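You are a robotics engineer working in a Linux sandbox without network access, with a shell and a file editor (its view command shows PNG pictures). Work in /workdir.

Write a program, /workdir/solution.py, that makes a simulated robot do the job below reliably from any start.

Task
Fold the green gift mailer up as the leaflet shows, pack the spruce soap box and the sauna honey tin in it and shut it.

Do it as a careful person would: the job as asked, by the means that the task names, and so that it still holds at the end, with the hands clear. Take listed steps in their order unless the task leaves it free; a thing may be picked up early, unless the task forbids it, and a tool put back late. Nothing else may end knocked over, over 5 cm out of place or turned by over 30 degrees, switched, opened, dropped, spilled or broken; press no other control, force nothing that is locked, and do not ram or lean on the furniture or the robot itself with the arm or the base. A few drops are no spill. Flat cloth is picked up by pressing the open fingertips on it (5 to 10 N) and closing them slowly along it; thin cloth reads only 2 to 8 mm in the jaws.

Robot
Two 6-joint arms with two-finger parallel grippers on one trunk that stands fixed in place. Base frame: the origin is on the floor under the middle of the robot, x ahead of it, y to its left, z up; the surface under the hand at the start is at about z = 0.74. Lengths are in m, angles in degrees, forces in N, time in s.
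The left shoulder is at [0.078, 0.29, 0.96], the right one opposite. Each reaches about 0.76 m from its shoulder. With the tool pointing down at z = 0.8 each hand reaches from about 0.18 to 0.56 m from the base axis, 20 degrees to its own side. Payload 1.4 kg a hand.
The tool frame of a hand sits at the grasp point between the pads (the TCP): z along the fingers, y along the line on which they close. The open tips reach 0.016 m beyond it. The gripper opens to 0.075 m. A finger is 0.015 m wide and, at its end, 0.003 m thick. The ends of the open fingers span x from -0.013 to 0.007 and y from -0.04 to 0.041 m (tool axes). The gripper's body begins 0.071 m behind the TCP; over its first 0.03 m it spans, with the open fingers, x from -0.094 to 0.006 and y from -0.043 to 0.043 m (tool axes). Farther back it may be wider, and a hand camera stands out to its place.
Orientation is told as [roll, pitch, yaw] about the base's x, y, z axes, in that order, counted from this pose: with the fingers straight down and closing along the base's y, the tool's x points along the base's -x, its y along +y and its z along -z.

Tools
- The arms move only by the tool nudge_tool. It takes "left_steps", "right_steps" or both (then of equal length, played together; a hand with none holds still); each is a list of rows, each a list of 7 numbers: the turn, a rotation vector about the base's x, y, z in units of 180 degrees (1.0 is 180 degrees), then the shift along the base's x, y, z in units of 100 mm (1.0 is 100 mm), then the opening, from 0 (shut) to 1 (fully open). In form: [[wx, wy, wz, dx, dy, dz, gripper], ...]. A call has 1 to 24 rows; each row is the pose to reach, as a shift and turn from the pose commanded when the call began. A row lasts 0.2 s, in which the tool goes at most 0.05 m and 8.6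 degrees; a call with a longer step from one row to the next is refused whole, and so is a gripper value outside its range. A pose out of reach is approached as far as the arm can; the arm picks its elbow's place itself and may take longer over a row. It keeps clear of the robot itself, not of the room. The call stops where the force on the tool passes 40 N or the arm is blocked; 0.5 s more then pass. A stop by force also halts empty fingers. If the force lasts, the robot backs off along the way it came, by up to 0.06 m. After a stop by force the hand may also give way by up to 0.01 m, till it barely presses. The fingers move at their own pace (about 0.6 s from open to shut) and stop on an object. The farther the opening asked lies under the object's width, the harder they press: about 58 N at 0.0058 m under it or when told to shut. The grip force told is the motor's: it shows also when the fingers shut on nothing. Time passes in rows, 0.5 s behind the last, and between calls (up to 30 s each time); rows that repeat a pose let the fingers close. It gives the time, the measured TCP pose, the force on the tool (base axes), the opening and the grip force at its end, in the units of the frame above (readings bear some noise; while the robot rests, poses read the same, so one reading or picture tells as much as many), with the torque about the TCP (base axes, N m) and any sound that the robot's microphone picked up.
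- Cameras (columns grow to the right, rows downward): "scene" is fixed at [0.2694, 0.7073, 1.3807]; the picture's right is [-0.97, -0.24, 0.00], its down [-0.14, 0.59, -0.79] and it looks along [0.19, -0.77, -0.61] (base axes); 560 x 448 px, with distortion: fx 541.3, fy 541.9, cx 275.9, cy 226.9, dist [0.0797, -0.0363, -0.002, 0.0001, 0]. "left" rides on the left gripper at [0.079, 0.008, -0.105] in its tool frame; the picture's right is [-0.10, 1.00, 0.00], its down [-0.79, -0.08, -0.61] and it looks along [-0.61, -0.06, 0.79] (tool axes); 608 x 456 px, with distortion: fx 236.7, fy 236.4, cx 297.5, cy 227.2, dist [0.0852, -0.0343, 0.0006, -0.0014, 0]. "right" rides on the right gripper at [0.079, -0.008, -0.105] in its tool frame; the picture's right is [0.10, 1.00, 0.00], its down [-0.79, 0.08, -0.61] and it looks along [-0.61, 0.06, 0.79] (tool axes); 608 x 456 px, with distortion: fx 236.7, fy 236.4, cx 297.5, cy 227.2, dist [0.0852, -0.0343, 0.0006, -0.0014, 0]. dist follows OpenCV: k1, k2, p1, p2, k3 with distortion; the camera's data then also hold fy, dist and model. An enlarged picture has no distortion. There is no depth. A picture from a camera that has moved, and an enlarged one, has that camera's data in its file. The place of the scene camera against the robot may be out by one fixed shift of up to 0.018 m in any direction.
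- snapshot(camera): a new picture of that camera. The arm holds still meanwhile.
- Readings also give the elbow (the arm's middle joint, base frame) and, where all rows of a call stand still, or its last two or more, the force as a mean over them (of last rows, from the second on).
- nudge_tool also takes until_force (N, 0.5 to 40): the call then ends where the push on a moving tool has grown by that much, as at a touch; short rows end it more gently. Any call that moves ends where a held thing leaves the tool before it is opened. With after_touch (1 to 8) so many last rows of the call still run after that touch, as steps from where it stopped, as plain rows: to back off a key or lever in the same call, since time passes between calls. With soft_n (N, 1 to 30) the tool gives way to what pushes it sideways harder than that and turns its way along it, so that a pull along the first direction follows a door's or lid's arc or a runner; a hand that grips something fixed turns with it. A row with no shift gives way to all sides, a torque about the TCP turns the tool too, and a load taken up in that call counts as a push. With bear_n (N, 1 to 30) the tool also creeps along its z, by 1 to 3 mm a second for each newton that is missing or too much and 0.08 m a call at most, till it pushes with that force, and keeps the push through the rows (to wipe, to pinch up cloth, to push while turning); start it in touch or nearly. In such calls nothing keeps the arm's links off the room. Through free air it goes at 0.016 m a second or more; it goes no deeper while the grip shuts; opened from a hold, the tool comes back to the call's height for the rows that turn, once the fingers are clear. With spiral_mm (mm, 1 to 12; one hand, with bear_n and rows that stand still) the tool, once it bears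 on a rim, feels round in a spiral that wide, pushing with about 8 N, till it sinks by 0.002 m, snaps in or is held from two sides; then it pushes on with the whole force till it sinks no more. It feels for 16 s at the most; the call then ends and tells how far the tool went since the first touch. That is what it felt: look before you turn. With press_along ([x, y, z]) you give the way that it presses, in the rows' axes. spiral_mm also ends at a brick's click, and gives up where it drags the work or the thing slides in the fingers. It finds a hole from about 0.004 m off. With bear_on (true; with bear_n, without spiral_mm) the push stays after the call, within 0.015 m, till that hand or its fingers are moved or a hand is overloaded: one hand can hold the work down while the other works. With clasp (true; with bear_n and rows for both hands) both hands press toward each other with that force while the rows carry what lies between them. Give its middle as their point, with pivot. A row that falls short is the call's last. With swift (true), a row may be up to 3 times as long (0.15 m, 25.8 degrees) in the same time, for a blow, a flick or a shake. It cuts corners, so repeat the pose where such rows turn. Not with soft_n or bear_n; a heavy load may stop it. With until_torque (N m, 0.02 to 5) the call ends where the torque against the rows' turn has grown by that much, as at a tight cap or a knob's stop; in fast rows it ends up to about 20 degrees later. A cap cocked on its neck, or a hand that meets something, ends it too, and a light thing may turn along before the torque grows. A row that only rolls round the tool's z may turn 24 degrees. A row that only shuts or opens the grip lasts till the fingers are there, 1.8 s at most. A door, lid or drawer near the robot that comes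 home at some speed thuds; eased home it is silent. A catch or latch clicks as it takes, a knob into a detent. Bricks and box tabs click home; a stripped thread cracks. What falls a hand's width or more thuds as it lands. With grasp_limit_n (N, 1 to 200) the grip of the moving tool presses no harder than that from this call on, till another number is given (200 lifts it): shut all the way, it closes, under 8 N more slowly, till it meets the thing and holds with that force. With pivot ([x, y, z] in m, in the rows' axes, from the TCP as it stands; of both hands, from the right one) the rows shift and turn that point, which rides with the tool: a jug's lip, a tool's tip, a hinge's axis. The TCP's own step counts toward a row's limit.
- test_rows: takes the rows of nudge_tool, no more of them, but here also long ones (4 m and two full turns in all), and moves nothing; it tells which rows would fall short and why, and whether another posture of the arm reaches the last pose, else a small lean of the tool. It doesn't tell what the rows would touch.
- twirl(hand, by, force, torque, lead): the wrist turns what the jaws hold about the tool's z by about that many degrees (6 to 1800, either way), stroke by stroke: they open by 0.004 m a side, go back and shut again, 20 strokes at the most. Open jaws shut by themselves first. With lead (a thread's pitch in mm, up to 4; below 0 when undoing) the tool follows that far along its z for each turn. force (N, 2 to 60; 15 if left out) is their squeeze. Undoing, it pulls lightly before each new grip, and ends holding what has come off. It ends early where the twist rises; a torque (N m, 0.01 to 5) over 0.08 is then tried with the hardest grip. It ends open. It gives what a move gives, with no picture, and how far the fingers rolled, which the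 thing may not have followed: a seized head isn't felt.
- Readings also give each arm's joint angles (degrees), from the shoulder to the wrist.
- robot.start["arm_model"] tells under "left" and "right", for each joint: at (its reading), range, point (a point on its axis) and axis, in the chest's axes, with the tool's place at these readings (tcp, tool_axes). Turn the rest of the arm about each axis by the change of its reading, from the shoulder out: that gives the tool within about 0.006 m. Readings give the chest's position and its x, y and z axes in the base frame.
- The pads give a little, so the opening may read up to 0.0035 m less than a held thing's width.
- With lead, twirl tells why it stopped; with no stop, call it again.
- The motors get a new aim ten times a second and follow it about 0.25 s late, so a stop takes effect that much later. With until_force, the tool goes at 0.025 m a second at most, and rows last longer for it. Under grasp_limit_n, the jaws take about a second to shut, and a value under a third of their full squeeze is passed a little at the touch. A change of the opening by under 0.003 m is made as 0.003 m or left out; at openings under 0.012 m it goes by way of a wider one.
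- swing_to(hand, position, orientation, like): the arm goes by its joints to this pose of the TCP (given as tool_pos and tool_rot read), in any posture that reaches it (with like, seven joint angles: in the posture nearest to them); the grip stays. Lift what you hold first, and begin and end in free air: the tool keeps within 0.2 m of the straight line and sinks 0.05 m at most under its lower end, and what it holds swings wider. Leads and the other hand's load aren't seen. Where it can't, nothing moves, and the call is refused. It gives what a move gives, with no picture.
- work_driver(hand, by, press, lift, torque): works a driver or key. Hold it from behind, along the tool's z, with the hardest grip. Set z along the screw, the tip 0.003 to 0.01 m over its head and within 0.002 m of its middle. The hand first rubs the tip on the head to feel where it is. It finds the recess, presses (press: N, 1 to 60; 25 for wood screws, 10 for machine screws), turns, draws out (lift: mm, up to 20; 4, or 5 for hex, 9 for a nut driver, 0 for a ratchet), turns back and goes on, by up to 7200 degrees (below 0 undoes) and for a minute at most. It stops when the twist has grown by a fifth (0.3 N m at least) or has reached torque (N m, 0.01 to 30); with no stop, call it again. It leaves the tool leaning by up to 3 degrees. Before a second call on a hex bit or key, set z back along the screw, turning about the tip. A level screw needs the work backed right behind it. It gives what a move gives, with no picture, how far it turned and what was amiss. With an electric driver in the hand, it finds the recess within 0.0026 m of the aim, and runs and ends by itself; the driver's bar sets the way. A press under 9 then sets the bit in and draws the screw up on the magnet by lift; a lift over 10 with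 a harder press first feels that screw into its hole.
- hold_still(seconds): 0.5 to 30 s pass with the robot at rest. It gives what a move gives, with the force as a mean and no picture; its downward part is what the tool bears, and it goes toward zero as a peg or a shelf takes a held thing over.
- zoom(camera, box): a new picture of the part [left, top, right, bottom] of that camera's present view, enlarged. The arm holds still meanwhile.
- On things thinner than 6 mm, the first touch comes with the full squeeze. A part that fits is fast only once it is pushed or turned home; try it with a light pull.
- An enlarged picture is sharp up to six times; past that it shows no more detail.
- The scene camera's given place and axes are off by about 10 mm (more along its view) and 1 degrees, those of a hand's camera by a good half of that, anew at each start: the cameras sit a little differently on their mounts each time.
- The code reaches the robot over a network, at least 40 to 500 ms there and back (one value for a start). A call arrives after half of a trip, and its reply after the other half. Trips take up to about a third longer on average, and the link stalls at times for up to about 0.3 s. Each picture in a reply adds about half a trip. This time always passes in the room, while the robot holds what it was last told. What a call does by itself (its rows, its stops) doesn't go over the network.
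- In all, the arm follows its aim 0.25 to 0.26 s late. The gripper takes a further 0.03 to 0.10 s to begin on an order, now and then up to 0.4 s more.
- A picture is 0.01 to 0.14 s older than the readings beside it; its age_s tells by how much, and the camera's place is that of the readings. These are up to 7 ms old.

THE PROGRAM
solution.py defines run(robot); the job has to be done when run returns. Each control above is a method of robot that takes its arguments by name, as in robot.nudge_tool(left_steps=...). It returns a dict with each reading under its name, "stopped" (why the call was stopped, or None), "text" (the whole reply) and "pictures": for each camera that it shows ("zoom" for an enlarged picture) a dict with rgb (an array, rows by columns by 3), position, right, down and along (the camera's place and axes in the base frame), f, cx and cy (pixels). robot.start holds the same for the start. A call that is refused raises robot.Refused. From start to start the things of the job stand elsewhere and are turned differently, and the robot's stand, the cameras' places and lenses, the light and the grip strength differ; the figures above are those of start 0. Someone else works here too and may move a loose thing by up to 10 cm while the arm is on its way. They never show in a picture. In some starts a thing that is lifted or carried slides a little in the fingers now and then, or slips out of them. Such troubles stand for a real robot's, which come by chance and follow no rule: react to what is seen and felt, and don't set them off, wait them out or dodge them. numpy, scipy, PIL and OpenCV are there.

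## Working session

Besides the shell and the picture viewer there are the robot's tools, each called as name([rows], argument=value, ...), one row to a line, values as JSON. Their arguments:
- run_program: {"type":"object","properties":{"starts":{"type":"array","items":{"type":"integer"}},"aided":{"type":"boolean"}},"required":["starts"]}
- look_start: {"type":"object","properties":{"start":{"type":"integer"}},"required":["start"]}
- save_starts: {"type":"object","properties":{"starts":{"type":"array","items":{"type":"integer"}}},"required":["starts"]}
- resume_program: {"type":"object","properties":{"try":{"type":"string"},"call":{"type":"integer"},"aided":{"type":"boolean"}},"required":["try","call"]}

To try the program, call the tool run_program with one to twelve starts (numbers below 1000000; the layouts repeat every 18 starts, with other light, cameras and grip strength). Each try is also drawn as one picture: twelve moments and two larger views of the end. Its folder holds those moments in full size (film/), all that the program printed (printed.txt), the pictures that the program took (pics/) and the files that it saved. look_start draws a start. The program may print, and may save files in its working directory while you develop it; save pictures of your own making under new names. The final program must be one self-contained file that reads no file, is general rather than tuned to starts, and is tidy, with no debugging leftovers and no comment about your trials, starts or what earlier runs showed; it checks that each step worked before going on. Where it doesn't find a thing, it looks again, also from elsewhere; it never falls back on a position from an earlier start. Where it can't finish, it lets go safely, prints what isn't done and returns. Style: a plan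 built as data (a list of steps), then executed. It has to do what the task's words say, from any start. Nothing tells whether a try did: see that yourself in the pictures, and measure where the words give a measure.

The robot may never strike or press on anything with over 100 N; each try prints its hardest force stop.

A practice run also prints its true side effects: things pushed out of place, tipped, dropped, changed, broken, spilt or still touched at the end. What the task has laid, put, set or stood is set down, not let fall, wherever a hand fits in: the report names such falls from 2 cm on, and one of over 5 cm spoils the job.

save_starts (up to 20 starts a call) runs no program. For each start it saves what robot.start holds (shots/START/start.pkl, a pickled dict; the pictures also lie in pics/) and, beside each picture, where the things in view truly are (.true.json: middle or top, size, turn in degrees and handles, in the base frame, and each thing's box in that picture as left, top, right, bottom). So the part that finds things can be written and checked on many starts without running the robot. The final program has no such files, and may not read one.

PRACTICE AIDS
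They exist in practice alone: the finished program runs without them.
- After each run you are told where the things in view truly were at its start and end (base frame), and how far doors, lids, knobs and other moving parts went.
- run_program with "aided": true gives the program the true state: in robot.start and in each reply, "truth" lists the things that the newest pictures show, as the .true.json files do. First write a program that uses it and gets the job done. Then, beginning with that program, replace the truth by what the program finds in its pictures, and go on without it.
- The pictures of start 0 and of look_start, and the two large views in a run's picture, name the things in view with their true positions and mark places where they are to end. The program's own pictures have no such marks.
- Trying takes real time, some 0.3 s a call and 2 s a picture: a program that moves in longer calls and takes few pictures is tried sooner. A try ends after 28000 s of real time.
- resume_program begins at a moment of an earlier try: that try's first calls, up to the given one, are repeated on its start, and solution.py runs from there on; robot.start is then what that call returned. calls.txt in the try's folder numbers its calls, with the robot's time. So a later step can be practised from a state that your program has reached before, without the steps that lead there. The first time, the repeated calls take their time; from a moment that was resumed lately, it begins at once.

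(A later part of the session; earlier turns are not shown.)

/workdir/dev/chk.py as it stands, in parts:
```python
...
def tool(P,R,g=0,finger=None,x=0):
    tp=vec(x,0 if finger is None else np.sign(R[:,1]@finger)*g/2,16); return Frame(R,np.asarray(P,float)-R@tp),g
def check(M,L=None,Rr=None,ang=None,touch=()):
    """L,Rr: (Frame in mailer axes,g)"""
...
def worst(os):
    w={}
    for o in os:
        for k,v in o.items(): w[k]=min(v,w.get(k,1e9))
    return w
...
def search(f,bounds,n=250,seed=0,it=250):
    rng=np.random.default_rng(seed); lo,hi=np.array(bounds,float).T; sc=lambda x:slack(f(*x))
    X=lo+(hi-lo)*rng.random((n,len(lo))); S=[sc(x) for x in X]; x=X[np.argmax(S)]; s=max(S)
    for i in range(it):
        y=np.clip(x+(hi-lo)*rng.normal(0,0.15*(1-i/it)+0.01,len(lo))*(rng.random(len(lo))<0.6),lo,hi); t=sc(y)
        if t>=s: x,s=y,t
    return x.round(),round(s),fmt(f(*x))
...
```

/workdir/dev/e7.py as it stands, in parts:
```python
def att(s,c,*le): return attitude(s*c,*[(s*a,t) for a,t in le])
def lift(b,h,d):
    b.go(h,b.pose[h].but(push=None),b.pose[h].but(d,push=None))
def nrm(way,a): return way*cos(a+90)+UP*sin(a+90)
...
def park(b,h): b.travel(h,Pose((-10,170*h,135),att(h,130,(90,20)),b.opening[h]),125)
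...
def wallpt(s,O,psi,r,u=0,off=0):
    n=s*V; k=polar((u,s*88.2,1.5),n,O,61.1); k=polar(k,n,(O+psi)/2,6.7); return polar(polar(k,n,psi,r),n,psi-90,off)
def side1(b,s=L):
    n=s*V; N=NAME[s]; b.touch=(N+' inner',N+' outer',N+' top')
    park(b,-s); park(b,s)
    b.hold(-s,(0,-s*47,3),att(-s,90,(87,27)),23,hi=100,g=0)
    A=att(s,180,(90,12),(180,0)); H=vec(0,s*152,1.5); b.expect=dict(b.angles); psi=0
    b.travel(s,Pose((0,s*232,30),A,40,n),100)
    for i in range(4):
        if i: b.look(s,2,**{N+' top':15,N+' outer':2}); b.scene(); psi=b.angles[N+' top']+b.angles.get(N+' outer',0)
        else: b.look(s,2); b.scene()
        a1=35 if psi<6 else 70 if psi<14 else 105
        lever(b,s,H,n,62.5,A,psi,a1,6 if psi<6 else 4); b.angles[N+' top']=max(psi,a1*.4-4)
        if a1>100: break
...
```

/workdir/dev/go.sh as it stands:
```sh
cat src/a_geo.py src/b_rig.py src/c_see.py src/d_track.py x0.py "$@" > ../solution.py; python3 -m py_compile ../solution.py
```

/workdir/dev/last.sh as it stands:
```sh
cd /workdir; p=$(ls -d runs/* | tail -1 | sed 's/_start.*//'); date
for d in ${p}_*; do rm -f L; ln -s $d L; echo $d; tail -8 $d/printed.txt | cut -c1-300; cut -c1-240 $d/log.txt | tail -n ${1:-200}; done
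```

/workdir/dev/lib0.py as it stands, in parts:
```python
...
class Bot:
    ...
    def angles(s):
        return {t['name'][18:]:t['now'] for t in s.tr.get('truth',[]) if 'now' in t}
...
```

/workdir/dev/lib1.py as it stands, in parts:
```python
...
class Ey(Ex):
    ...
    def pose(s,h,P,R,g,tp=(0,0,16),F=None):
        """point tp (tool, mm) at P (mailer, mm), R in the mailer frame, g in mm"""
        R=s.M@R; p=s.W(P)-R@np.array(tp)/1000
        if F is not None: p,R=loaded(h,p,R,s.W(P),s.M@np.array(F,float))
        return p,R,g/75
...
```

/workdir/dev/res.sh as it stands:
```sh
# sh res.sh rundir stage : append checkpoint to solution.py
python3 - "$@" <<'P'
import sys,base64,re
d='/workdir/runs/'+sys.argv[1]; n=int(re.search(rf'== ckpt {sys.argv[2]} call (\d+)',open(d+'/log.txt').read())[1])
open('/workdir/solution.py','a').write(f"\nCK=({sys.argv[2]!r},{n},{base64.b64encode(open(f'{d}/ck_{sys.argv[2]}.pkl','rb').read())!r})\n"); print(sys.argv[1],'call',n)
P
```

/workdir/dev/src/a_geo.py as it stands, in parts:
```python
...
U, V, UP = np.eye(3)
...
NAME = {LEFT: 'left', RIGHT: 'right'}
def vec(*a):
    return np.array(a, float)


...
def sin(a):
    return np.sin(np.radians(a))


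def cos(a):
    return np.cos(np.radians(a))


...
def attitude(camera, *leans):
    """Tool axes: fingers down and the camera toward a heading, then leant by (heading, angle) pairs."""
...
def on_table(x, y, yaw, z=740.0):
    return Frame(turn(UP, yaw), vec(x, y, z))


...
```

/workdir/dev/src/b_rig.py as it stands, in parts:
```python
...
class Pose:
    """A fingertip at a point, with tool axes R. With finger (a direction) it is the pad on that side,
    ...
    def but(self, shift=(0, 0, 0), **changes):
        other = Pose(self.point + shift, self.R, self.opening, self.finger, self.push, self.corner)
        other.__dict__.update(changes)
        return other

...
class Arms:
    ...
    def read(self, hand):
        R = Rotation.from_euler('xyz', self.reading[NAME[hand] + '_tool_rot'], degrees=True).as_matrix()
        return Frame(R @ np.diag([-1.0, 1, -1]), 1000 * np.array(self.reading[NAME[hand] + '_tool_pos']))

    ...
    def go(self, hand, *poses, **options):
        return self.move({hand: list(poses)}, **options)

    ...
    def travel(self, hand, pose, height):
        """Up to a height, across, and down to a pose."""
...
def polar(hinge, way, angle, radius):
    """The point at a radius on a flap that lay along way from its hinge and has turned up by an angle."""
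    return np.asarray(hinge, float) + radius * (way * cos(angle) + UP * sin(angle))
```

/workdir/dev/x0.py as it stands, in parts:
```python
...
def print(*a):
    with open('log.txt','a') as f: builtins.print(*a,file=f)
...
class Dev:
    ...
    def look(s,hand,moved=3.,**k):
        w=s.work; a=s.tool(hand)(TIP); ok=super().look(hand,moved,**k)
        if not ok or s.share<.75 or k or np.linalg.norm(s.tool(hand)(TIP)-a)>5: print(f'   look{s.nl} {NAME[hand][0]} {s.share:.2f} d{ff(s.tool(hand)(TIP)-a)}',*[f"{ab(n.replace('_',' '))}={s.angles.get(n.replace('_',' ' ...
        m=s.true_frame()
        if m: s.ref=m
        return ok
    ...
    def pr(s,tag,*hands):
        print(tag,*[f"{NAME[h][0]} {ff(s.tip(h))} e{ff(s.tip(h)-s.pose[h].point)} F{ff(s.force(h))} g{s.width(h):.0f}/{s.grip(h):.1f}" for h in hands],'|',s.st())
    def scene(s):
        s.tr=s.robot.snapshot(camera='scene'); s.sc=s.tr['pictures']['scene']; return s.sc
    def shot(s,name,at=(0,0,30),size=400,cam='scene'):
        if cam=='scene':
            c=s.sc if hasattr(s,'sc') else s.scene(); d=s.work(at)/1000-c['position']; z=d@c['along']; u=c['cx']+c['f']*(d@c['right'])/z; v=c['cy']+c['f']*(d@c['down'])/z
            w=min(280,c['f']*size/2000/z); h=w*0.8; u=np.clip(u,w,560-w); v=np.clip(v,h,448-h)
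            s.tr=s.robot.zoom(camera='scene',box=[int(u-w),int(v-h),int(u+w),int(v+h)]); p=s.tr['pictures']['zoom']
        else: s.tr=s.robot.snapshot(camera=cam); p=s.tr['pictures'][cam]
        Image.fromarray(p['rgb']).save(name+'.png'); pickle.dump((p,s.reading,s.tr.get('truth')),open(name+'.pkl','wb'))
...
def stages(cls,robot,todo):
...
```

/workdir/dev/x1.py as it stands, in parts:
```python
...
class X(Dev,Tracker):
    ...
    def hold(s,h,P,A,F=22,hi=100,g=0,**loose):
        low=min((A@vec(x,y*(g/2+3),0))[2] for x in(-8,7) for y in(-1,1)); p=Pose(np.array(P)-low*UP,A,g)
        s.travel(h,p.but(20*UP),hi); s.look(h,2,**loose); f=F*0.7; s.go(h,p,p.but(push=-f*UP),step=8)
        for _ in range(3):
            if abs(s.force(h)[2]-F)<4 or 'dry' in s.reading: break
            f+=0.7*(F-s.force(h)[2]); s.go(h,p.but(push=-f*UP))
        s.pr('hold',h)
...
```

View /workdir/v/m.png

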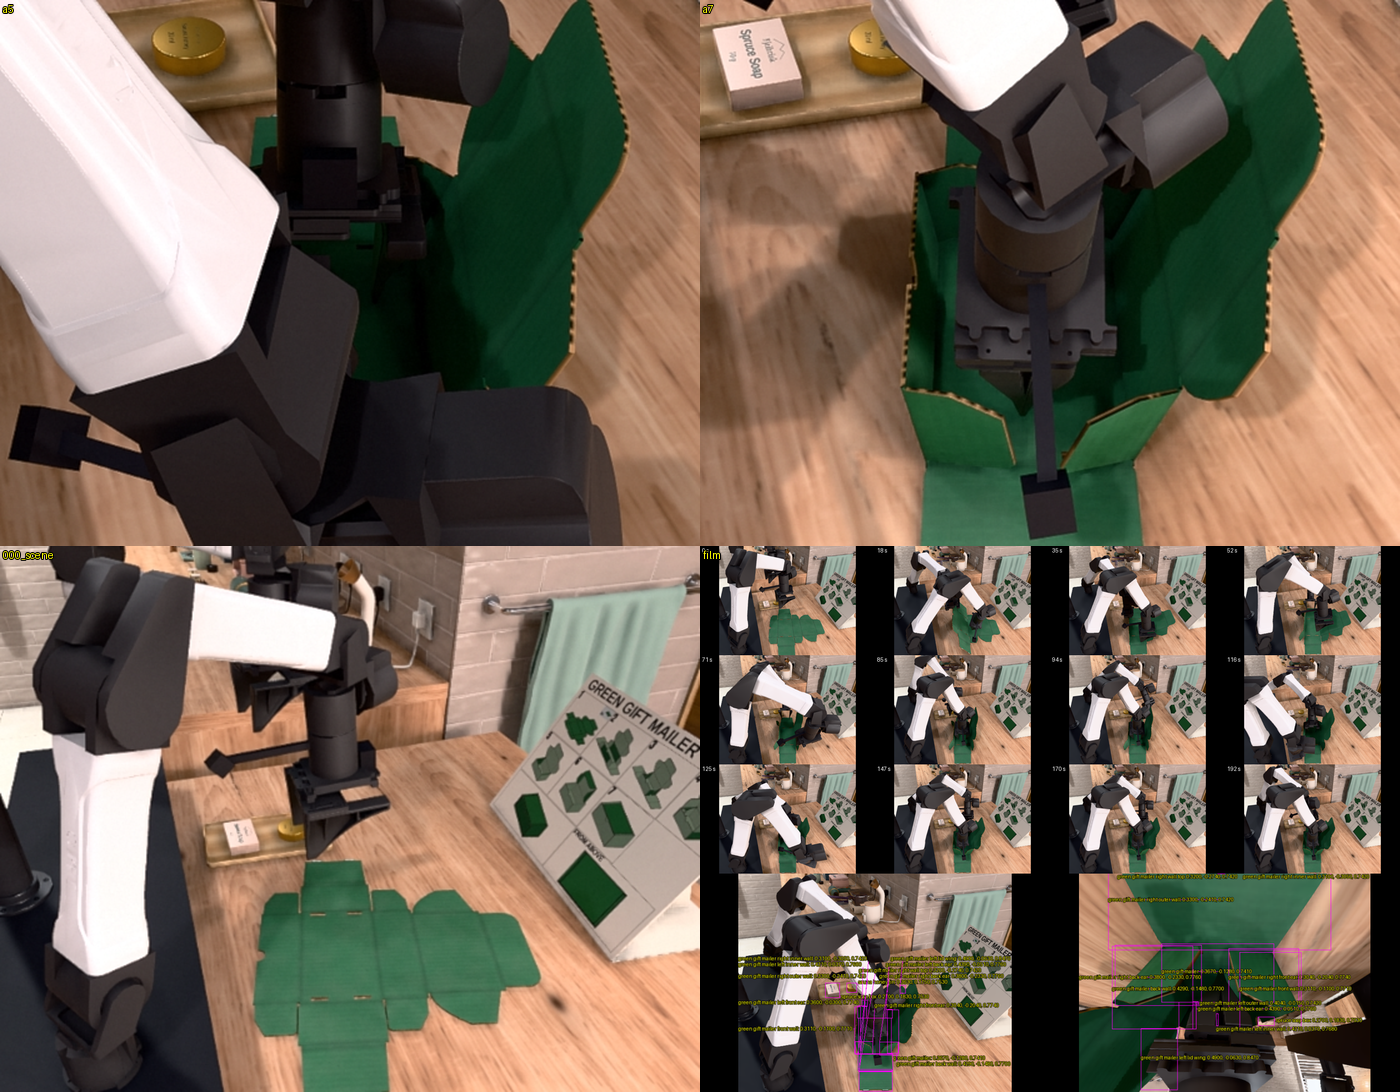

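```bash
cd /workdir/dev; python3 - <<'P'
s=open('e7.py').read()
i=s.index('def side1'); head=s[:i]
open('e10.py','w').write(head+'''
def lever(b,h,H,way,rad,A,a0,a1,load,keep=False):
    E=polar(H,way,a0,rad); off=A[:,2]*min(22,E[2]+1.5)/-A[2,2]; p=Pose(E+off,A,40,way); z=UP*(-1.5 if E[2]<15 else 0)
    b.go(h,p.but(way*10+UP*15),p.but(way*8)); b.go(h,p.but(z+way*6),p.but(z,push=-way*load),step=8); b.pr('catch',h)
    arc=[a for a in a0+vec(1,2,4,8,14,22,30,40,50,60,70,80,90) if a<a1-3]+[a1]
    for k in range(0,len(arc),5):
        b.go(h,*[p.but(point=polar(H,way,a,rad)+off,push=-way*max(2.5,load*cos(a))+UP*1.5*cos(a)) for a in arc[k:k+5]]); b.pr(f'a{arc[k:k+5][-1]:.0f}',h)
    if keep: return
    b.go(h,*[p.but(point=polar(H,way,a,rad)+off) for a in np.linspace(a1,a1*.4,4)[1:]],p.but(point=polar(H,way,a1*.35,rad)+off+way*18)); b.pr('back',h)
def side1(b,s=L):
    n=s*V; N=NAME[s]; b.touch=(N+' inner',N+' outer',N+' top')
    park(b,-s); park(b,s)
    b.hold(-s,(0,-s*47,3),att(-s,90,(87,27)),23,hi=100,g=0)
    A=att(s,180,(90,12),(180,0)); H=vec(0,s*88.2,1.5); b.expect=dict(b.angles); O=0
    b.travel(s,Pose((0,s*232,30),A,40,n),100)
    for i in range(4):
        if i: b.look(s,2,**{N+' top':2,N+' outer':10}); b.scene(); O=b.angles[N+' outer']
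        else: b.look(s,2); b.scene()
        if 'dry' in b.reading and i: O=12
        a1=40 if O<7 else 78
        lever(b,s,H,n,126.3,A,O,a1,6 if O<7 else 4,a1>70); b.angles[N+' outer']=max(O,a1*.4-4)
        if a1>70: break
    p=b.pose[s].but(push=None); b.go(s,*[p.but(opening=g) for g in (30,20,10,0,0)]); b.pr('pinch',s)
    def Q(O,psi): return Pose(wallpt(s,O,psi,37),att(s,180,(90,90-psi)))
    b.go(s,Q(60,80),Q(40,84),Q(20,88)); b.pr('20',s)
    b.go(s,Q(10,92),Q(2,96)); b.pr('low',s)
    b.go(s,Q(15,88),Q(33,80)); b.pr('up',s); q=Q(33,80)
    b.go(s,q.but(opening=10),q.but(opening=25),q.but(opening=40)); b.pr('open',s)
    b.go(s,q.but(UP*45,opening=40)); b.pr('off',s)
def roll(b,s=L):
    n=s*V
    def P(O,psi,g,t,r=48,u=-15):
        return Pose(wallpt(s,O,psi,r,u,1.5)+n*np.interp(psi,[150,200],[3,0]),att(s,180,(90,t),(180,21)),g,-n)
    p=P(30,70,75,12).but(n*14); b.go(s,p.but(UP*45+n*10),p.but(UP*20+n*8),p); b.pr('at',s)
    for a in [(38,95,75,12),(52,130,75,12),(66,160,75,10),(76,190,75,8),(82,210,62,4),(86,230,46,0),(90,250,26,0)]:
        b.go(s,P(*a).but(push=2*nrm(n,a[1]))); b.pr(f'r{a[1]}',s)
    q=Pose((-15,s*85,16),att(s,180,(180,21)),0); b.go(s,q.but(opening=14),q,q); b.pr('squeeze',s); print([(k,v) for k,v in b.reading.items() if 'sound' in k or 'heard' in k])
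    b.go(s,q.but(opening=35)); b.pr('open',s); b.go(s,q.but(UP*90,opening=35)); b.pr('up',s); b.shot('a7')
def run(robot): stages(X,robot,[begin,first,second,over,back,earsL,earsR,side1,roll])
''')
P
sh go.sh x1.py e10.py; sh res.sh 035_start13 earsR; grep -n -i "click\|sound\|heard" /workdir/runs/0[23]*/calls.txt | head -5
```

```text
035_start13 call 93
```

resume_program(try="035_start13", call=93, aided=true)

```text
start 13: the program ran to its end; ended at 185 s after 44 calls; force stops 1, the hardest at 46 N; side effects: gift box is still touched; gift box left side is still touched; gift box left inner is still touched; picture: runs/036_start13/film.png
truly, at the start (base frame, m): green gift mailer middle [0.351, -0.133, 0.741], turned -106.0 degrees; spruce soap box middle [0.27, 0.183, 0.753], turned -91.0 degrees; green gift mailer inside top [0.355, -0.134, 0.743], turned -106.0 degrees; sauna honey tin middle [0.363, 0.175, 0.753], turned -101.0 degrees; green gift mailer front wall middle [0.27, -0.11, 0.741], turned to 0.0 degrees (shut 90.0, open 0.0); green gift mailer left front ear middle [0.3, -0.006, 0.741], turned to -0.0 degrees (shut 90.0, open 0.0); green gift mailer left outer wall middle [0.383, -0.018, 0.741], turned to -0.0 degrees (shut 90.0, open 0.0); green gift mailer back wall middle [0.432, -0.156, 0.741], turned to -0.0 degrees (shut 90.0, open 0.0); green gift mailer right front ear middle [0.241, -0.215, 0.741], turned to -0.0 degrees (shut 90.0, open 0.0); green gift mailer right outer wall middle [0.318, -0.247, 0.741], turned to -0.0 degrees (shut 90.0, open 0.0); green gift mailer left wall top middle [0.392, 0.014, 0.741], turned to 0.0 degrees (shut 90.0, open 0.0); green gift mailer left back ear middle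 [0.46, -0.051, 0.741], turned to 0.0 degrees (shut 90.0, open 0.0); small order tray middle [0.315, 0.179, 0.745], turned -95.0 degrees; green gift mailer right wall top middle [0.309, -0.28, 0.741], turned to 0.0 degrees (shut 90.0, open 0.0); green gift mailer right back ear middle [0.401, -0.26, 0.741], turned to 0.0 degrees (shut 90.0, open 0.0); green gift mailer left inner wall middle [0.401, 0.046, 0.741], turned to 0.0 degrees (shut 90.0, open 0.0)
truly, at the end (base frame, m): green gift mailer middle [0.368, -0.128, 0.741], turned -108.0 degrees; spruce soap box middle [0.27, 0.183, 0.753], turned -91.0 degrees; green gift mailer inside top [0.372, -0.129, 0.743], turned -108.0 degrees; sauna honey tin middle [0.363, 0.175, 0.753], turned -101.0 degrees; green gift mailer left inner wall middle [0.385, -0.077, 0.797], turned to 77.6 degrees (shut 90.0, open 0.0); green gift mailer left wall top middle [0.394, -0.048, 0.805], turned to 30.5 degrees (shut 90.0, open 0.0); green gift mailer left front ear middle [0.348, -0.052, 0.772], turned to 143.2 degrees (shut 90.0, open 0.0); green gift mailer right front ear middle [0.308, -0.204, 0.772], turned to 74.3 degrees (shut 90.0, open 0.0); green gift mailer left outer wall middle [0.395, -0.045, 0.772], turned to 92.7 degrees (shut 90.0, open 0.0); green gift mailer right back ear middle [0.381, -0.233, 0.776], turned to 63.1 degrees (shut 90.0, open 0.0); green gift mailer right outer wall middle [0.331, -0.241, 0.742], turned to 0.0 degrees (shut 90.0, open 0.0); green gift mailer left back ear middle [0.435, -0.076, 0.775], turned to 130.2 degrees (shut 90.0, open 0.0); green gift mailer front wall middle [0.314, -0.11, 0.772], turned to 85.8 degrees (shut 90.0, open 0.0); green gift mailer back wall middle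 [0.43, -0.148, 0.77], turned to 68.8 degrees (shut 90.0, open 0.0); green gift mailer right wall top middle [0.32, -0.273, 0.742], turned to -0.0 degrees (shut 90.0, open 0.0); green gift mailer right inner wall middle [0.31, -0.305, 0.742], turned to -0.0 degrees (shut 90.0, open 0.0)
truly, parts that move: green gift mailer front wall turns from 90 (shut) to 0 (open) degrees: 0 at the start, 0 to 85.9 on the way, 85.8 at the end; green gift mailer left front ear turns from 90 (shut) to 0 (open) degrees: -0 at the start, -36.3 to 147.5 on the way, 143.2 at the end; green gift mailer left outer wall turns from 90 (shut) to 0 (open) degrees: -0 at the start, -0.1 to 93 on the way, 92.7 at the end; green gift mailer back wall turns from 90 (shut) to 0 (open) degrees: -0 at the start, -0 to 78.7 on the way, 68.8 at the end; green gift mailer right front ear turns from 90 (shut) to 0 (open) degrees: -0 at the start, -36.3 to 147.9 on the way, 74.3 at the end; green gift mailer right outer wall turns from 90 (shut) to 0 (open) degrees: -0 at the start, -0 to -0 on the way, 0 at the end; green gift mailer left wall top turns from 90 (shut) to 0 (open) degrees: 0 at the start, -0.2 to 82.2 on the way, 30.5 at the end; green gift mailer left back ear turns from 90 (shut) to 0 (open) degrees: 0 at the start, -11 to 137.7 on the way, 130.2 at the end
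```

```bash
cd /workdir/dev; sh last.sh
```

```text
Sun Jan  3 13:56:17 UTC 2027
runs/036_start13
hold r -6,-54,1 e-6,-7,-6 F-1,-0,26 g0/46.3 | B=69 F=80 lfe=75 rbe=63 rfe=74
   look18 l 0.92 d5,1,1 | B=69 F=80 lbe=62 lfe=75 rbe=63 rfe=74
catch l -1,209,0 e-1,-5,3 F-1,9,4 g41/4.6 | B=69 F=80 lbe=62 lfe=75 rbe=63 rfe=74
a14 l -1,204,32 e-1,-6,3 F1,5,-1 g40/2.6 | B=69 F=80 lbe=62 lfe=75 li=12 lo=2 lt=12 rbe=63 rfe=74
a40 l 0,168,83 e0,-17,3 F1,-1,-0 g40/0.1 | B=69 F=80 lbe=62 lfe=75 lt=5 rbe=63 rfe=74
back l 1,228,31 e1,-0,2 F0,0,2 g40/0.1 | B=69 F=80 lbe=62 lfe=75 lt=5 rbe=63 rfe=74
   look19 l 1.00 d0,1,-0 lt=1 lo=1 | B=69 F=80 lbe=62 lfe=75 lt=5 rbe=63 rfe=74
catch l -1,209,0 e-1,-4,3 F-3,10,3 g41/3.3 | B=69 F=80 lbe=62 lfe=75 lt=5 rbe=63 rfe=74
a15 l -1,201,32 e-1,-8,3 F1,6,0 g40/2.5 | B=69 F=80 lbe=62 lfe=75 li=11 lt=22 rbe=63 rfe=74
a40 l -0,172,79 e-0,-12,2 F2,2,-2 g40/0.8 | B=69 F=80 lbe=62 lfe=75 li=14 lo=21 lt=33 rbe=63 rfe=74
back l 0,229,26 e0,2,-0 F1,1,0 g40/0.0 | B=69 F=80 lbe=62 lfe=75 li=2 lo=6 lt=13 rbe=63 rfe=74
   look20 l 0.91 d1,0,-0 lt=2 lo=12 | B=69 F=80 lbe=62 lfe=75 li=2 lo=6 lt=13 rbe=63 rfe=74
catch l 0,205,6 e0,-2,1 F-4,7,2 g40/2.0 | B=69 F=80 lbe=62 lfe=75 li=4 lt=16 rbe=63 rfe=74
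a26 l -0,191,36 e-0,-6,2 F1,3,-1 g40/1.2 | B=69 F=80 lbe=62 lfe=75 li=10 lo=8 lt=27 rbe=63 rfe=74
a72 l -1,116,102 e-1,-7,3 F-5,4,-1 g40/0.2 | B=65 F=77 lbe=74 lfe=80 li=9 lo=61 lt=26 rbe=63 rfe=74
a78 l -1,103,106 e-1,-7,3 F-5,3,-1 g40/0.9 | B=65 F=76 lbe=79 lfe=83 li=8 lo=69 lt=24 rbe=63 rfe=74
pinch l -4,118,104 e-4,8,1 F7,-0,4 g2/59.5 | B=65 F=76 lbe=78 lfe=83 lo=68 lt=13 rbe=63 rfe=74
20 l -3,150,67 e-3,-1,3 F-5,2,2 g2/59.7 | B=65 F=76 lbe=62 lfe=75 li=19 lo=19 lt=50 rbe=63 rfe=74
low l -3,148,49 e-3,-2,3 F-4,3,3 g2/60.2 | B=65 F=76 lbe=62 lfe=75 li=19 lt=75 rbe=63 rfe=74
up l -2,153,76 e-2,3,-1 F5,-1,0 g2/59.7 | B=65 F=76 lbe=62 lfe=75 li=8 lo=27 lt=46 rbe=63 rfe=74
open l 1,150,77 e1,0,-0 F-2,0,-1 g40/0.2 | B=65 F=76 lbe=62 lfe=75 li=6 lo=25 lt=37 rbe=63 rfe=74
off l 2,149,121 e2,-0,-0 F1,0,-1 g40/0.0 | B=65 F=76 lbe=62 lfe=75 li=6 lo=23 lt=36 rbe=63 rfe=74
== ckpt side1 call 128 t=176.9
at l -18,181,81 e-3,0,-0 F0,-0,2 g75/0.1 | B=65 F=76 lfe=75 li=6 lo=23 lt=36 rbe=63 rfe=74
r95 l -16,132,96 e-1,-7,3 F-4,2,-1 g75/0.0 | B=65 F=76 lbe=62 lfe=75 li=10 lo=38 lt=54 rbe=63 rfe=74
r130 l -17,97,95 e-2,-2,1 F-4,1,2 g75/0.0 | B=65 F=76 lbe=68 lfe=76 li=12 lo=51 lt=67 rbe=63 rfe=74
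r160 l -17,71,81 e-2,3,-0 F-4,2,1 g75/0.1 | B=65 F=75 lbe=75 lfe=80 li=15 lo=62 lt=82 rbe=63 rfe=74
r190 l -16,46,65 e-1,-5,6 F-3,2,7 g75/0.1 | B=66 F=78 lbe=119 lfe=121 li=24 lo=84 lt=76 rbe=63 rfe=74
r210 l -16,39,54 e-1,-10,11 F-4,2,18 g62/0.0 | B=71 F=86 lbe=138 lfe=148 li=43 lo=93 lt=60 rbe=63 rfe=74
r230 l -20,43,46 e-5,-11,16 F-8,7,31 g49/17.4 | B=69 F=86 lbe=132 lfe=146 li=72 lo=93 lt=36 rbe=63 rfe=74
   ! stopped in row 1 (left hand): the force on the tool passed its limit at 46 N (the readings []
TROUBLE cut
```

```bash
cd /workdir/dev; python3 - <<'P'
s=open('e10.py').read()
i=s.index('def roll'); head=s[:i]
open('e10.py','w').write(head+'''
def roll(b,s=L):
    n=s*V; b.strict=0
    def P(O,psi,t,r=45,u=-15,g=None):
        I=wallpt(s,O,psi,r,u,1.5); y=n*cos(t)-UP*sin(t); m=nrm(n,O)
        g=g or np.clip(((vec(0,s*88.2,1.5)-I)@m-1.5)/(y@m),0,75)
        return Pose(I,att(s,180,(180,21),(90,t)),g,-n)
    p=P(30,70,10,g=70).but(n*14); b.go(s,p.but(UP*45+n*10),p.but(UP*20+n*8),p); b.pr('at',s)
    for a in [(42,95,25,45,-15,70),(56,125,38,45,-15,70),(70,148,42,45,-15,62),(80,160,40),(91,172,32),(92,200,20),(91,230,10),(90,255,3)]:
        b.go(s,P(*a).but(push=2*nrm(n,a[1]))); b.pr(f'r{a[1]}',s)
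    q=Pose((-15,s*85,16),att(s,180,(180,21)),0); b.go(s,q.but(opening=14),q,q); b.pr('squeeze',s); print([(k,v) for k,v in b.reading.items() if 'sound' in k or 'heard' in k])
    b.go(s,q.but(opening=35)); b.pr('open',s); b.go(s,q.but(UP*90,opening=35)); b.pr('up',s); b.shot('a7')
def run(robot): stages(X,robot,[begin,first,second,over,back,earsL,earsR,side1,roll])
''')
P
sh go.sh x1.py e10.py; python3 dry.py 362 -130 -17 | grep -i "roll\|side1"; sh res.sh 036_start13 side1
```

```text
side1:801>lever:787 cL:tuck=3 cL:left wing=10
side1:803 cL:tuck=2
side1:805 cL:left wing=4
side1:806 cL:left wing=-1
side1:807 cL:left wing=-1
side1:808 cL:left wing=10
roll:819 cL:left front ear=-1
roll:820 cL:left front ear=-1
roll:821 cL:left front ear=-1
036_start13 call 128
```

resume_program(try="036_start13", call=128, aided=true)

```text
start 13: the program ran to its end; ended at 191 s after 14 calls; force stops 0; side effects: gift box is still touched; picture: runs/037_start13/film.png
truly, at the start (base frame, m): green gift mailer middle [0.351, -0.133, 0.741], turned -106.0 degrees; spruce soap box middle [0.27, 0.183, 0.753], turned -91.0 degrees; green gift mailer inside top [0.355, -0.134, 0.743], turned -106.0 degrees; sauna honey tin middle [0.363, 0.175, 0.753], turned -101.0 degrees; green gift mailer front wall middle [0.27, -0.11, 0.741], turned to 0.0 degrees (shut 90.0, open 0.0); green gift mailer left front ear middle [0.3, -0.006, 0.741], turned to -0.0 degrees (shut 90.0, open 0.0); green gift mailer left outer wall middle [0.383, -0.018, 0.741], turned to -0.0 degrees (shut 90.0, open 0.0); green gift mailer back wall middle [0.432, -0.156, 0.741], turned to -0.0 degrees (shut 90.0, open 0.0); green gift mailer right front ear middle [0.241, -0.215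, 0.741], turned to -0.0 degrees (shut 90.0, open 0.0); green gift mailer right outer wall middle [0.318, -0.247, 0.741], turned to -0.0 degrees (shut 90.0, open 0.0); green gift mailer left wall top middle [0.392, 0.014, 0.741], turned to 0.0 degrees (shut 90.0, open 0.0); green gift mailer left back ear middle [0.46, -0.051, 0.741], turned to 0.0 degrees (shut 90.0, open 0.0); small order tray middle [0.315, 0.179, 0.745], turned -95.0 degrees; green gift mailer right wall top middle [0.309, -0.28, 0.741], turned to 0.0 degrees (shut 90.0, open 0.0); green gift mailer right back ear middle [0.401, -0.26, 0.741], turned to 0.0 degrees (shut 90.0, open 0.0); green gift mailer left inner wall middle [0.401, 0.046, 0.741], turned to 0.0 degrees (shut 90.0, open 0.0)
truly, at the end (base frame, m): green gift mailer middle [0.368, -0.128, 0.741], turned -108.0 degrees; spruce soap box middle [0.27, 0.183, 0.753], turned -91.0 degrees; green gift mailer inside top [0.372, -0.129, 0.743], turned -108.0 degrees; sauna honey tin middle [0.363, 0.175, 0.753], turned -101.0 degrees; green gift mailer right front ear middle [0.303, -0.202, 0.775], turned to 74.3 degrees (shut 90.0, open 0.0); green gift mailer left inner wall middle [0.401, -0.029, 0.81], turned to 61.6 degrees (shut 90.0, open 0.0); green gift mailer right outer wall middle [0.331, -0.241, 0.742], turned to 0.1 degrees (shut 90.0, open 0.0); green gift mailer right back ear middle [0.382, -0.233, 0.777], turned to 63.1 degrees (shut 90.0, open 0.0); green gift mailer front wall middle [0.31, -0.109, 0.771], turned to 76.4 degrees (shut 90.0, open 0.0); green gift mailer left front ear middle [0.36, -0.029, 0.775], turned to 74.9 degrees (shut 90.0, open 0.0); green gift mailer left wall top middle [0.409, -0.005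, 0.79], turned to 37.1 degrees (shut 90.0, open 0.0); green gift mailer back wall middle [0.432, -0.149, 0.769], turned to 65.2 degrees (shut 90.0, open 0.0); green gift mailer right wall top middle [0.32, -0.273, 0.742], turned to -0.0 degrees (shut 90.0, open 0.0); green gift mailer left outer wall middle [0.402, -0.024, 0.764], turned to 48.0 degrees (shut 90.0, open 0.0); green gift mailer left back ear middle [0.442, -0.053, 0.777], turned to 66.2 degrees (shut 90.0, open 0.0); green gift mailer right inner wall middle [0.309, -0.304, 0.742], turned to -0.0 degrees (shut 90.0, open 0.0)
truly, parts that move: green gift mailer front wall turns from 90 (shut) to 0 (open) degrees: 0 at the start, 0 to 79.9 on the way, 76.4 at the end; green gift mailer left front ear turns from 90 (shut) to 0 (open) degrees: -0 at the start, -0 to 106.5 on the way, 74.9 at the end; green gift mailer left outer wall turns from 90 (shut) to 0 (open) degrees: -0 at the start, -0 to 93.8 on the way, 48 at the end; green gift mailer back wall turns from 90 (shut) to 0 (open) degrees: -0 at the start, -0 to 68.7 on the way, 65.2 at the end; green gift mailer right front ear turns from 90 (shut) to 0 (open) degrees: -0 at the start, -0 to 74.4 on the way, 74.3 at the end; green gift mailer right outer wall turns from 90 (shut) to 0 (open) degrees: -0 at the start, -0 to 0.1 on the way, 0.1 at the end; green gift mailer left wall top turns from 90 (shut) to 0 (open) degrees: 0 at the start, -0.2 to 75.1 on the way, 37.1 at the end; green gift mailer left back ear turns from 90 (shut) to 0 (open) degrees: 0 at the start, 0 to 104.7 on the way, 66.2 at the end
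```

```bash
cd /workdir/dev; sh last.sh
```

```text
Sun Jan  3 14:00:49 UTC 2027
runs/037_start13
at l -19,178,78 e-4,2,-1 F-0,1,2 g70/0.0 | B=65 F=76 lfe=75 li=7 lo=23 lt=38 rbe=63 rfe=74
r95 l -17,131,94 e-2,-3,1 F-1,-0,1 g70/0.1 | B=65 F=76 lbe=62 lfe=75 li=9 lo=42 lt=51 rbe=63 rfe=74
r125 l -19,101,94 e-4,3,-3 F-1,1,3 g70/0.1 | B=65 F=76 lbe=70 lfe=77 li=11 lo=54 lt=61 rbe=63 rfe=74
r148 l -19,74,87 e-4,4,-3 F1,1,2 g62/0.2 | B=65 F=75 lbe=77 lfe=81 li=13 lo=66 lt=71 rbe=63 rfe=74
r160 l -17,55,84 e-2,1,-1 F-4,3,2 g58/0.5 | B=64 F=75 lbe=85 lfe=86 li=13 lo=80 lt=66 rbe=63 rfe=74
r172 l -16,40,75 e-1,2,-1 F-4,3,3 g58/0.2 | B=65 F=76 lbe=100 lfe=100 li=17 lo=92 lt=63 rbe=63 rfe=74
r200 l -15,38,53 e0,1,1 F-3,1,4 g54/1.3 | B=65 F=76 lbe=105 lfe=106 li=48 lo=94 lt=60 rbe=63 rfe=74
r230 l -13,54,32 e2,3,1 F-2,0,4 g40/0.6 | B=65 F=76 lbe=92 lfe=91 li=95 lo=90 lt=47 rbe=63 rfe=74
r255 l -13,68,26 e2,-0,5 F-3,1,13 g24/27.1 | B=65 F=76 lbe=89 lfe=89 li=112 lo=90 lt=46 rbe=63 rfe=74
squeeze l -13,81,24 e2,-4,8 F-6,3,15 g21/54.2 | B=65 F=76 lbe=90 lfe=90 li=116 lo=90 lt=46 rbe=63 rfe=74
[]
open l -11,76,23 e4,-9,7 F-2,-3,11 g35/3.3 | B=65 F=76 lbe=89 lfe=89 li=109 lo=89 lt=40 rbe=63 rfe=74
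up l -11,83,105 e4,-2,-1 F1,-1,-1 g34/0.1 | B=65 F=76 lbe=66 lfe=75 li=62 lo=48 lt=37 rbe=63 rfe=74
== ckpt roll call 142 t=190.8
```

```bash
cd /workdir/dev; cat > s5.py <<'P'
exec(open('chk.py').read())
M=on_table(365,-130,-17)
Lp=tool((-15,68,3),att(1,180,(180,21)),44)
base={'front':85,'lid':1,'right front ear':74,'right back ear':63,'left outer':90,'left top':50,'left inner':90,'left front ear':90,'left back ear':90}
for r,v in ((50,-70),(85,-100),(130,-120),(210,-40)):
    def f(c,a,t):
        os=[]
        for B in (62,75,93):
            P=polar((54,v,1.5),U,B,r)+polar((0,0,0),U,B-90,6)
            os.append(check(M,Lp,tool(P,attitude(c,(a,t)),0),{**base,'back':B},('back','lid','right wing','tuck','left inner','left outer','left top','left front ear')))
        o=worst(os); return {k:v for k,v in o.items() if not k.startswith('cL')}
    print(r,v,search(f,[(-270,90),(-130,20),(0,75)],n=150,it=250))
def f(c,a,t):
    o=worst([check(M,Lp,tool(polar((-54,-45,1.5),-U,F,50)-U*6,attitude(c,(a,t)),0),{**base,'back':65,'front':F},('front',)) for F in (70,93)]); return {k:v for k,v in o.items() if not k.startswith('cL')}
print(search(f,[(-270,90),(-200,20),(0,50)],n=150,it=250))
P
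python3 s5.py
```

```text
Traceback (most recent call last):
  File "/workdir/dev/s5.py", line 12, in <module>
    print(r,v,search(f,[(-270,90),(-130,20),(0,75)],n=150,it=250))
              ~~~~~~^^^^^^^^^^^^^^^^^^^^^^^^^^^^^^^^^^^^^^^^^^^^^
  File "<string>", line 76, in search
  File "<string>", line 75, in <lambda>
  File "/workdir/dev/s5.py", line 9, in f
    P=polar((54,v,1.5),U,B,r)+polar((0,0,0),U,B-90,6)
      ^^^^^
NameError: name 'polar' is not defined
```

```bash
cd /workdir/dev; cat >> chk.py <<'P'
def polar(hinge, way, angle, radius): return np.asarray(hinge, float) + radius * (way * cos(angle) + UP * sin(angle))
P
python3 s5.py
```

```text
50 -70 (array([-219.,  -46.,   43.]), -9, 'jR=14 cR:right wing=1 cR:right back ear=10')
85 -100 (array([ -92., -130.,   68.]), -6, 'jR=3 cR:right wing=4')
130 -120 (array([ 84., -45.,  27.]), 11, 'jR=12 cR:right wing=21')
210 -40 (array([ -75., -130.,    5.]), 11, 'jR=12 cR:tuck=21')
(array([-204.,  -14.,   21.]), 10, 'cR:right front ear=21 guard=32 hh=38 cR:front=20')
```

```bash
cd /workdir/dev; python3 - <<'P'
s=open('e10.py').read()
i=s.index('def roll'); head=s[:i]
open('e10.py','w').write(head+'''
def snd(b): print([(k,v) for k,v in b.reading.items() if ('sound' in k or 'heard' in k)],[l for l in b.reading['text'].split('\\n') if 'click' in l])
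def roll(b,s=L):
    n=s*V; b.strict=0
    def P(O,psi,t,r=45,u=-15,g=None):
        I=wallpt(s,O,psi,r,u,1.5); y=n*cos(t)-UP*sin(t); m=nrm(n,O)
        g=g or np.clip(((vec(0,s*88.2,1.5)-I)@m-1.5)/(y@m),0,75)
        return Pose(I,att(s,180,(180,21),(90,t)),g,-n)
    p=P(30,70,10,g=70).but(n*14); b.go(s,p.but(UP*45+n*10),p.but(UP*20+n*8),p); b.pr('at',s)
    b.go(s,*[P(*a).but(push=2*nrm(n,a[1])) for a in [(42,95,25,45,-15,70),(56,125,38,45,-15,70),(70,148,42,45,-15,62),(80,160,40),(91,172,32),(92,200,20),(91,228,8)]]); b.pr('228',s)
    q=Pose((-15,s*42,5.5),att(s,180,(180,21),(90,-2)),48,-n); b.go(s,q.but(UP*13),q,q.but(push=-UP*16),step=8); b.pr('brace',s)
def fix(b,s=L):
    b.strict=0; lift(b,R,(0,-20,100)); b.pr('lift',s)
    A=attitude(-204,(-14,10),(-90,15)); H=vec(-54,-45,1.5); p=Pose(polar(H,-U,76,50)-U*16,A,0); b.travel(R,p,100)
    for F,f in ((85,3),(93,6),(95,10)): b.go(R,p.but(point=polar(H,-U,F,50)-U*5,push=U*f)); b.pr(f'F{F}',R)
    b.go(R,p,p.but(UP*70)); b.pr('off',R,L)
    A=attitude(-75,(-130,5)); H=vec(54,-40,1.5)
    def P(B,r=205): return Pose(polar(H,U,B,r)+polar((0,0,0),U,B-90,6),A,0)
    b.go(R,Pose((-40,-200,200),attitude(-110),0),P(55,260).but(-V*80),P(55,250),P(58)); b.pr('behind',R)
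    for B in (70,80,90,96): b.go(R,P(B).but(push=-U*1.5)); b.pr(f'B{B}',R)
def click(b,s=L):
    n=s*V; b.strict=0
    q=Pose((-15,s*89.7,14),att(s,180,(180,21)),0,n)
    for g in (46,36,26,18,12,0,0): b.go(s,q.but(opening=g)); b.pr(f'g{g}',s); snd(b)
    b.go(s,q.but(opening=35,point=q.point+n*12)); b.pr('open',s); b.shot('a7')
def run(robot): stages(X,robot,[begin,first,second,over,back,earsL,earsR,side1,roll,fix,click])
''')
P
sh go.sh x1.py e10.py; python3 dry.py 365 -130 -17 | grep -i "fix\|click"; sh res.sh 036_start13 side1
```

```text
fix:823>lift:730 cL:left front ear=-1 guard=21 hh=4
fix:824 cL:left front ear=-1 cR:front=-0
fix:825 cL:left front ear=-1 cR:front=-1
fix:826 cL:left front ear=-1 cR:front=-1
fix:829 cL:left front ear=-1 jR=-99
fix:830 cL:left front ear=-1 cR:tuck=-1
click:834 cL:left front ear=-1
click:835 cL:left front ear=-1
036_start13 call 128
```

resume_program(try="036_start13", call=128, aided=true)

```text
start 13: the program ran to its end; ended at 203 s after 25 calls; force stops 0; side effects: gift box is still touched; gift box left side is still touched; gift box left inner is still touched; picture: runs/038_start13/film.png
truly, at the start (base frame, m): green gift mailer middle [0.351, -0.133, 0.741], turned -106.0 degrees; spruce soap box middle [0.27, 0.183, 0.753], turned -91.0 degrees; green gift mailer inside top [0.355, -0.134, 0.743], turned -106.0 degrees; sauna honey tin middle [0.363, 0.175, 0.753], turned -101.0 degrees; green gift mailer front wall middle [0.27, -0.11, 0.741], turned to 0.0 degrees (shut 90.0, open 0.0); green gift mailer left front ear middle [0.3, -0.006, 0.741], turned to -0.0 degrees (shut 90.0, open 0.0); green gift mailer left outer wall middle [0.383, -0.018, 0.741], turned to -0.0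 degrees (shut 90.0, open 0.0); green gift mailer back wall middle [0.432, -0.156, 0.741], turned to -0.0 degrees (shut 90.0, open 0.0); green gift mailer right front ear middle [0.241, -0.215, 0.741], turned to -0.0 degrees (shut 90.0, open 0.0); green gift mailer right outer wall middle [0.318, -0.247, 0.741], turned to -0.0 degrees (shut 90.0, open 0.0); green gift mailer left wall top middle [0.392, 0.014, 0.741], turned to 0.0 degrees (shut 90.0, open 0.0); green gift mailer left back ear middle [0.46, -0.051, 0.741], turned to 0.0 degrees (shut 90.0, open 0.0); small order tray middle [0.315, 0.179, 0.745], turned -95.0 degrees; green gift mailer right wall top middle [0.309, -0.28, 0.741], turned to 0.0 degrees (shut 90.0, open 0.0); green gift mailer right back ear middle [0.401, -0.26, 0.741], turned to 0.0 degrees (shut 90.0, open 0.0); green gift mailer left inner wall middle [0.401, 0.046, 0.741], turned to 0.0 degrees (shut 90.0, open 0.0)
truly, at the end (base frame, m): green gift mailer middle [0.364, -0.117, 0.748], turned -110.0 degrees; spruce soap box middle [0.27, 0.183, 0.753], turned -91.0 degrees; green gift mailer inside top [0.368, -0.118, 0.75], turned -110.0 degrees; sauna honey tin middle [0.363, 0.175, 0.753], turned -101.0 degrees; green gift mailer left front ear middle [0.359, -0.023, 0.782], turned to 89.3 degrees (shut 90.0, open 0.0); green gift mailer left outer wall middle [0.397, -0.033, 0.776], turned to 89.6 degrees (shut 90.0, open 0.0); green gift mailer left inner wall middle [0.391, -0.05, 0.786], turned to 115.8 degrees (shut 90.0, open 0.0); green gift mailer left wall top middle [0.398, -0.035, 0.809], turned to 35.9 degrees (shut 90.0, open 0.0); green gift mailer right back ear middle [0.378, -0.223, 0.784], turned to 63.0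 degrees (shut 90.0, open 0.0); green gift mailer right front ear middle [0.298, -0.189, 0.788], turned to 74.2 degrees (shut 90.0, open 0.0); green gift mailer right outer wall middle [0.323, -0.229, 0.753], turned to -0.5 degrees (shut 90.0, open 0.0); green gift mailer left back ear middle [0.438, -0.052, 0.779], turned to 89.3 degrees (shut 90.0, open 0.0); green gift mailer back wall middle [0.429, -0.14, 0.772], turned to 65.1 degrees (shut 90.0, open 0.0); green gift mailer front wall middle [0.308, -0.095, 0.781], turned to 74.6 degrees (shut 90.0, open 0.0); green gift mailer right wall top middle [0.312, -0.261, 0.754], turned to -0.0 degrees (shut 90.0, open 0.0); green gift mailer right inner wall middle [0.3, -0.292, 0.755], turned to -0.0 degrees (shut 90.0, open 0.0)
truly, parts that move: green gift mailer front wall turns from 90 (shut) to 0 (open) degrees: 0 at the start, 0 to 76.4 on the way, 74.6 at the end; green gift mailer left front ear turns from 90 (shut) to 0 (open) degrees: -0 at the start, -0 to 89.3 on the way, 89.3 at the end; green gift mailer left outer wall turns from 90 (shut) to 0 (open) degrees: -0 at the start, -0 to 89.6 on the way, 89.6 at the end; green gift mailer back wall turns from 90 (shut) to 0 (open) degrees: -0 at the start, -0 to 65.1 on the way, 65.1 at the end; green gift mailer right front ear turns from 90 (shut) to 0 (open) degrees: -0 at the start, -0 to 74.3 on the way, 74.2 at the end; green gift mailer right outer wall turns from 90 (shut) to 0 (open) degrees: -0 at the start, -0.5 to -0 on the way, -0.5 at the end; green gift mailer left wall top turns from 90 (shut) to 0 (open) degrees: 0 at the start, 0 to 45.4 on the way, 35.9 at the end; green gift mailer left back ear turns from 90 (shut) to 0 (open) degrees: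 0 at the start, 0 to 89.3 on the way, 89.3 at the end
```

```bash
cd /workdir/dev; sh last.sh
```

```text
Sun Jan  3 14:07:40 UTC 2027
runs/038_start13
at l -19,177,78 e-4,1,-1 F-0,1,2 g70/0.0 | B=65 F=76 lfe=75 li=7 lo=23 lt=38 rbe=63 rfe=74
228 l -16,54,32 e-1,5,-1 F-0,-1,4 g40/0.9 | B=65 F=74 lbe=89 lfe=89 li=97 lo=88 lt=45 rbe=63 rfe=74
brace l -20,48,-2 e-5,6,-7 F-2,1,28 g49/0.1 | B=65 F=74 lbe=89 lfe=89 li=97 lo=88 lt=45 rbe=63 rfe=74
== ckpt roll call 131 t=184.7
   ! None ['row 3 (row 3: the arm would meet the other arm; short by 0.032 m and 0.0 degrees)']
lift l -20,48,-2 e-5,6,-7 F-3,2,29 g49/0.1 | B=65 F=74 lbe=89 lfe=89 li=97 lo=88 lt=45 rbe=63 rfe=74
   ! None ['row 1 (row 1: the arm would meet the other arm; short by 0.032 m and 0.0 degrees)']
   ! None ['row 1 (row 1: the arm would meet the other arm; short by 0.029 m and 0.0 degrees)']
   ! None ['row 1 (row 1: the arm would meet the other arm; short by 0.005 m and 8.0 degrees)']
F85 r 1,-47,10 e64,-2,-41 F1,1,-2 g0/45.6 | B=65 F=74 lbe=89 lfe=89 li=97 lo=88 lt=45 rbe=63 rfe=74
   ! None ['row 1 (row 1: the arm would meet the other arm; short by 0.003 m and 8.0 degrees)']
F93 r 1,-47,10 e57,-2,-41 F-0,2,-2 g0/45.9 | B=65 F=74 lbe=89 lfe=89 li=97 lo=88 lt=45 rbe=63 rfe=74
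   ! None ['row 1 (row 1: the arm would meet the other arm; short by 0.003 m and 8.0 degrees)']
F95 r 1,-47,10 e56,-2,-41 F0,0,-3 g0/45.7 | B=65 F=74 lbe=89 lfe=89 li=97 lo=88 lt=45 rbe=63 rfe=74
   ! None ['row 1 (row 1: the arm would meet the other arm; short by 0.006 m and 8.0 degrees)']
off r 1,-47,10 e83,-2,-110 F-0,1,-2 g0/46.1 l -20,48,-2 e-5,6,-7 F-2,2,27 g49/0.1 | B=65 F=74 lbe=89 lfe=89 li=97 lo=88 lt=45 rbe=63 rfe=74
   ! None ['row 1 (row 1: the arm would meet the other arm; short by 0.034 m and 5.0 degrees)']
behind r 1,-47,10 e-167,-7,-162 F1,1,-3 g0/46.2 | B=65 F=74 lbe=89 lfe=89 li=97 lo=88 lt=45 rbe=63 rfe=74
   ! None ['row 1 (row 1: the arm would meet the other arm; short by 0.037 m and 5.0 degrees)']
B70 r 1,-47,10 e-129,-7,-182 F0,0,-2 g0/46.2 | B=65 F=74 lbe=89 lfe=89 li=97 lo=88 lt=45 rbe=63 rfe=74
   ! None ['row 1 (row 1: the arm would meet the other arm; short by 0.035 m and 5.0 degrees)']
B80 r 1,-47,10 e-94,-7,-192 F0,0,-2 g0/46.3 | B=65 F=74 lbe=89 lfe=89 li=97 lo=88 lt=45 rbe=63 rfe=74
   ! None ['row 1 (row 1: the arm would meet the other arm; short by 0.035 m and 5.0 degrees)']
B90 r 1,-47,10 e-59,-7,-196 F-0,0,-2 g0/45.5 | B=65 F=74 lbe=89 lfe=89 li=97 lo=88 lt=45 rbe=63 rfe=74
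   ! None ['row 1 (row 1: the arm would meet the other arm; short by 0.034 m and 5.0 degrees)']
B96 r 1,-47,10 e-37,-7,-196 F0,1,-2 g0/46.4 | B=65 F=74 lbe=89 lfe=89 li=97 lo=88 lt=45 rbe=63 rfe=74
== ckpt fix call 143 t=195.3
g46 l -15,88,13 e-0,-2,-1 F4,-3,-2 g46/2.2 | B=65 F=74 lbe=89 lfe=89 li=96 lo=88 lt=45 rbe=63 rfe=74 M-4,-3,4 y-1 t3
[] []
g36 l -14,86,13 e1,-4,-1 F3,-5,0 g39/21.8 | B=65 F=74 lbe=89 lfe=89 li=108 lo=89 lt=41 rbe=63 rfe=74 M-5,-5,6 y-1 t4
[] []
g26 l -13,86,13 e2,-4,-1 F4,-4,0 g36/55.0 | B=65 F=74 lbe=89 lfe=89 li=114 lo=89 lt=38 rbe=63 rfe=74 M-5,-2,7 y-2 t4
[] []
g18 l -13,84,12 e2,-5,-2 F3,-6,-0 g35/52.9 | B=65 F=74 lbe=89 lfe=89 li=115 lo=90 lt=36 rbe=63 rfe=74 M-4,1,7 y-2 t4
[] []
g12 l -13,84,13 e2,-6,-1 F4,-6,0 g35/51.7 | B=65 F=74 lbe=89 lfe=89 li=116 lo=90 lt=36 rbe=63 rfe=74 M-5,3,7 y-2 t4
[] []
g0 l -14,83,13 e1,-6,-1 F4,-5,-0 g35/51.6 | B=65 F=74 lbe=89 lfe=89 li=116 lo=90 lt=36 rbe=63 rfe=74 M-5,9,7 y-2 t4
[] []
g0 l -14,85,13 e1,-5,-1 F4,-5,1 g35/51.4 | B=65 F=74 lbe=89 lfe=89 li=116 lo=90 lt=36 rbe=63 rfe=74 M-5,10,7 y-2 t4
[] []
open l -16,100,13 e-1,-2,-1 F-3,2,-1 g35/51.6 | B=65 F=74 lbe=89 lfe=89 li=116 lo=90 lt=36 rbe=63 rfe=74 M-6,10,8 y-2 t4
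== ckpt click call 153 t=202.8
```

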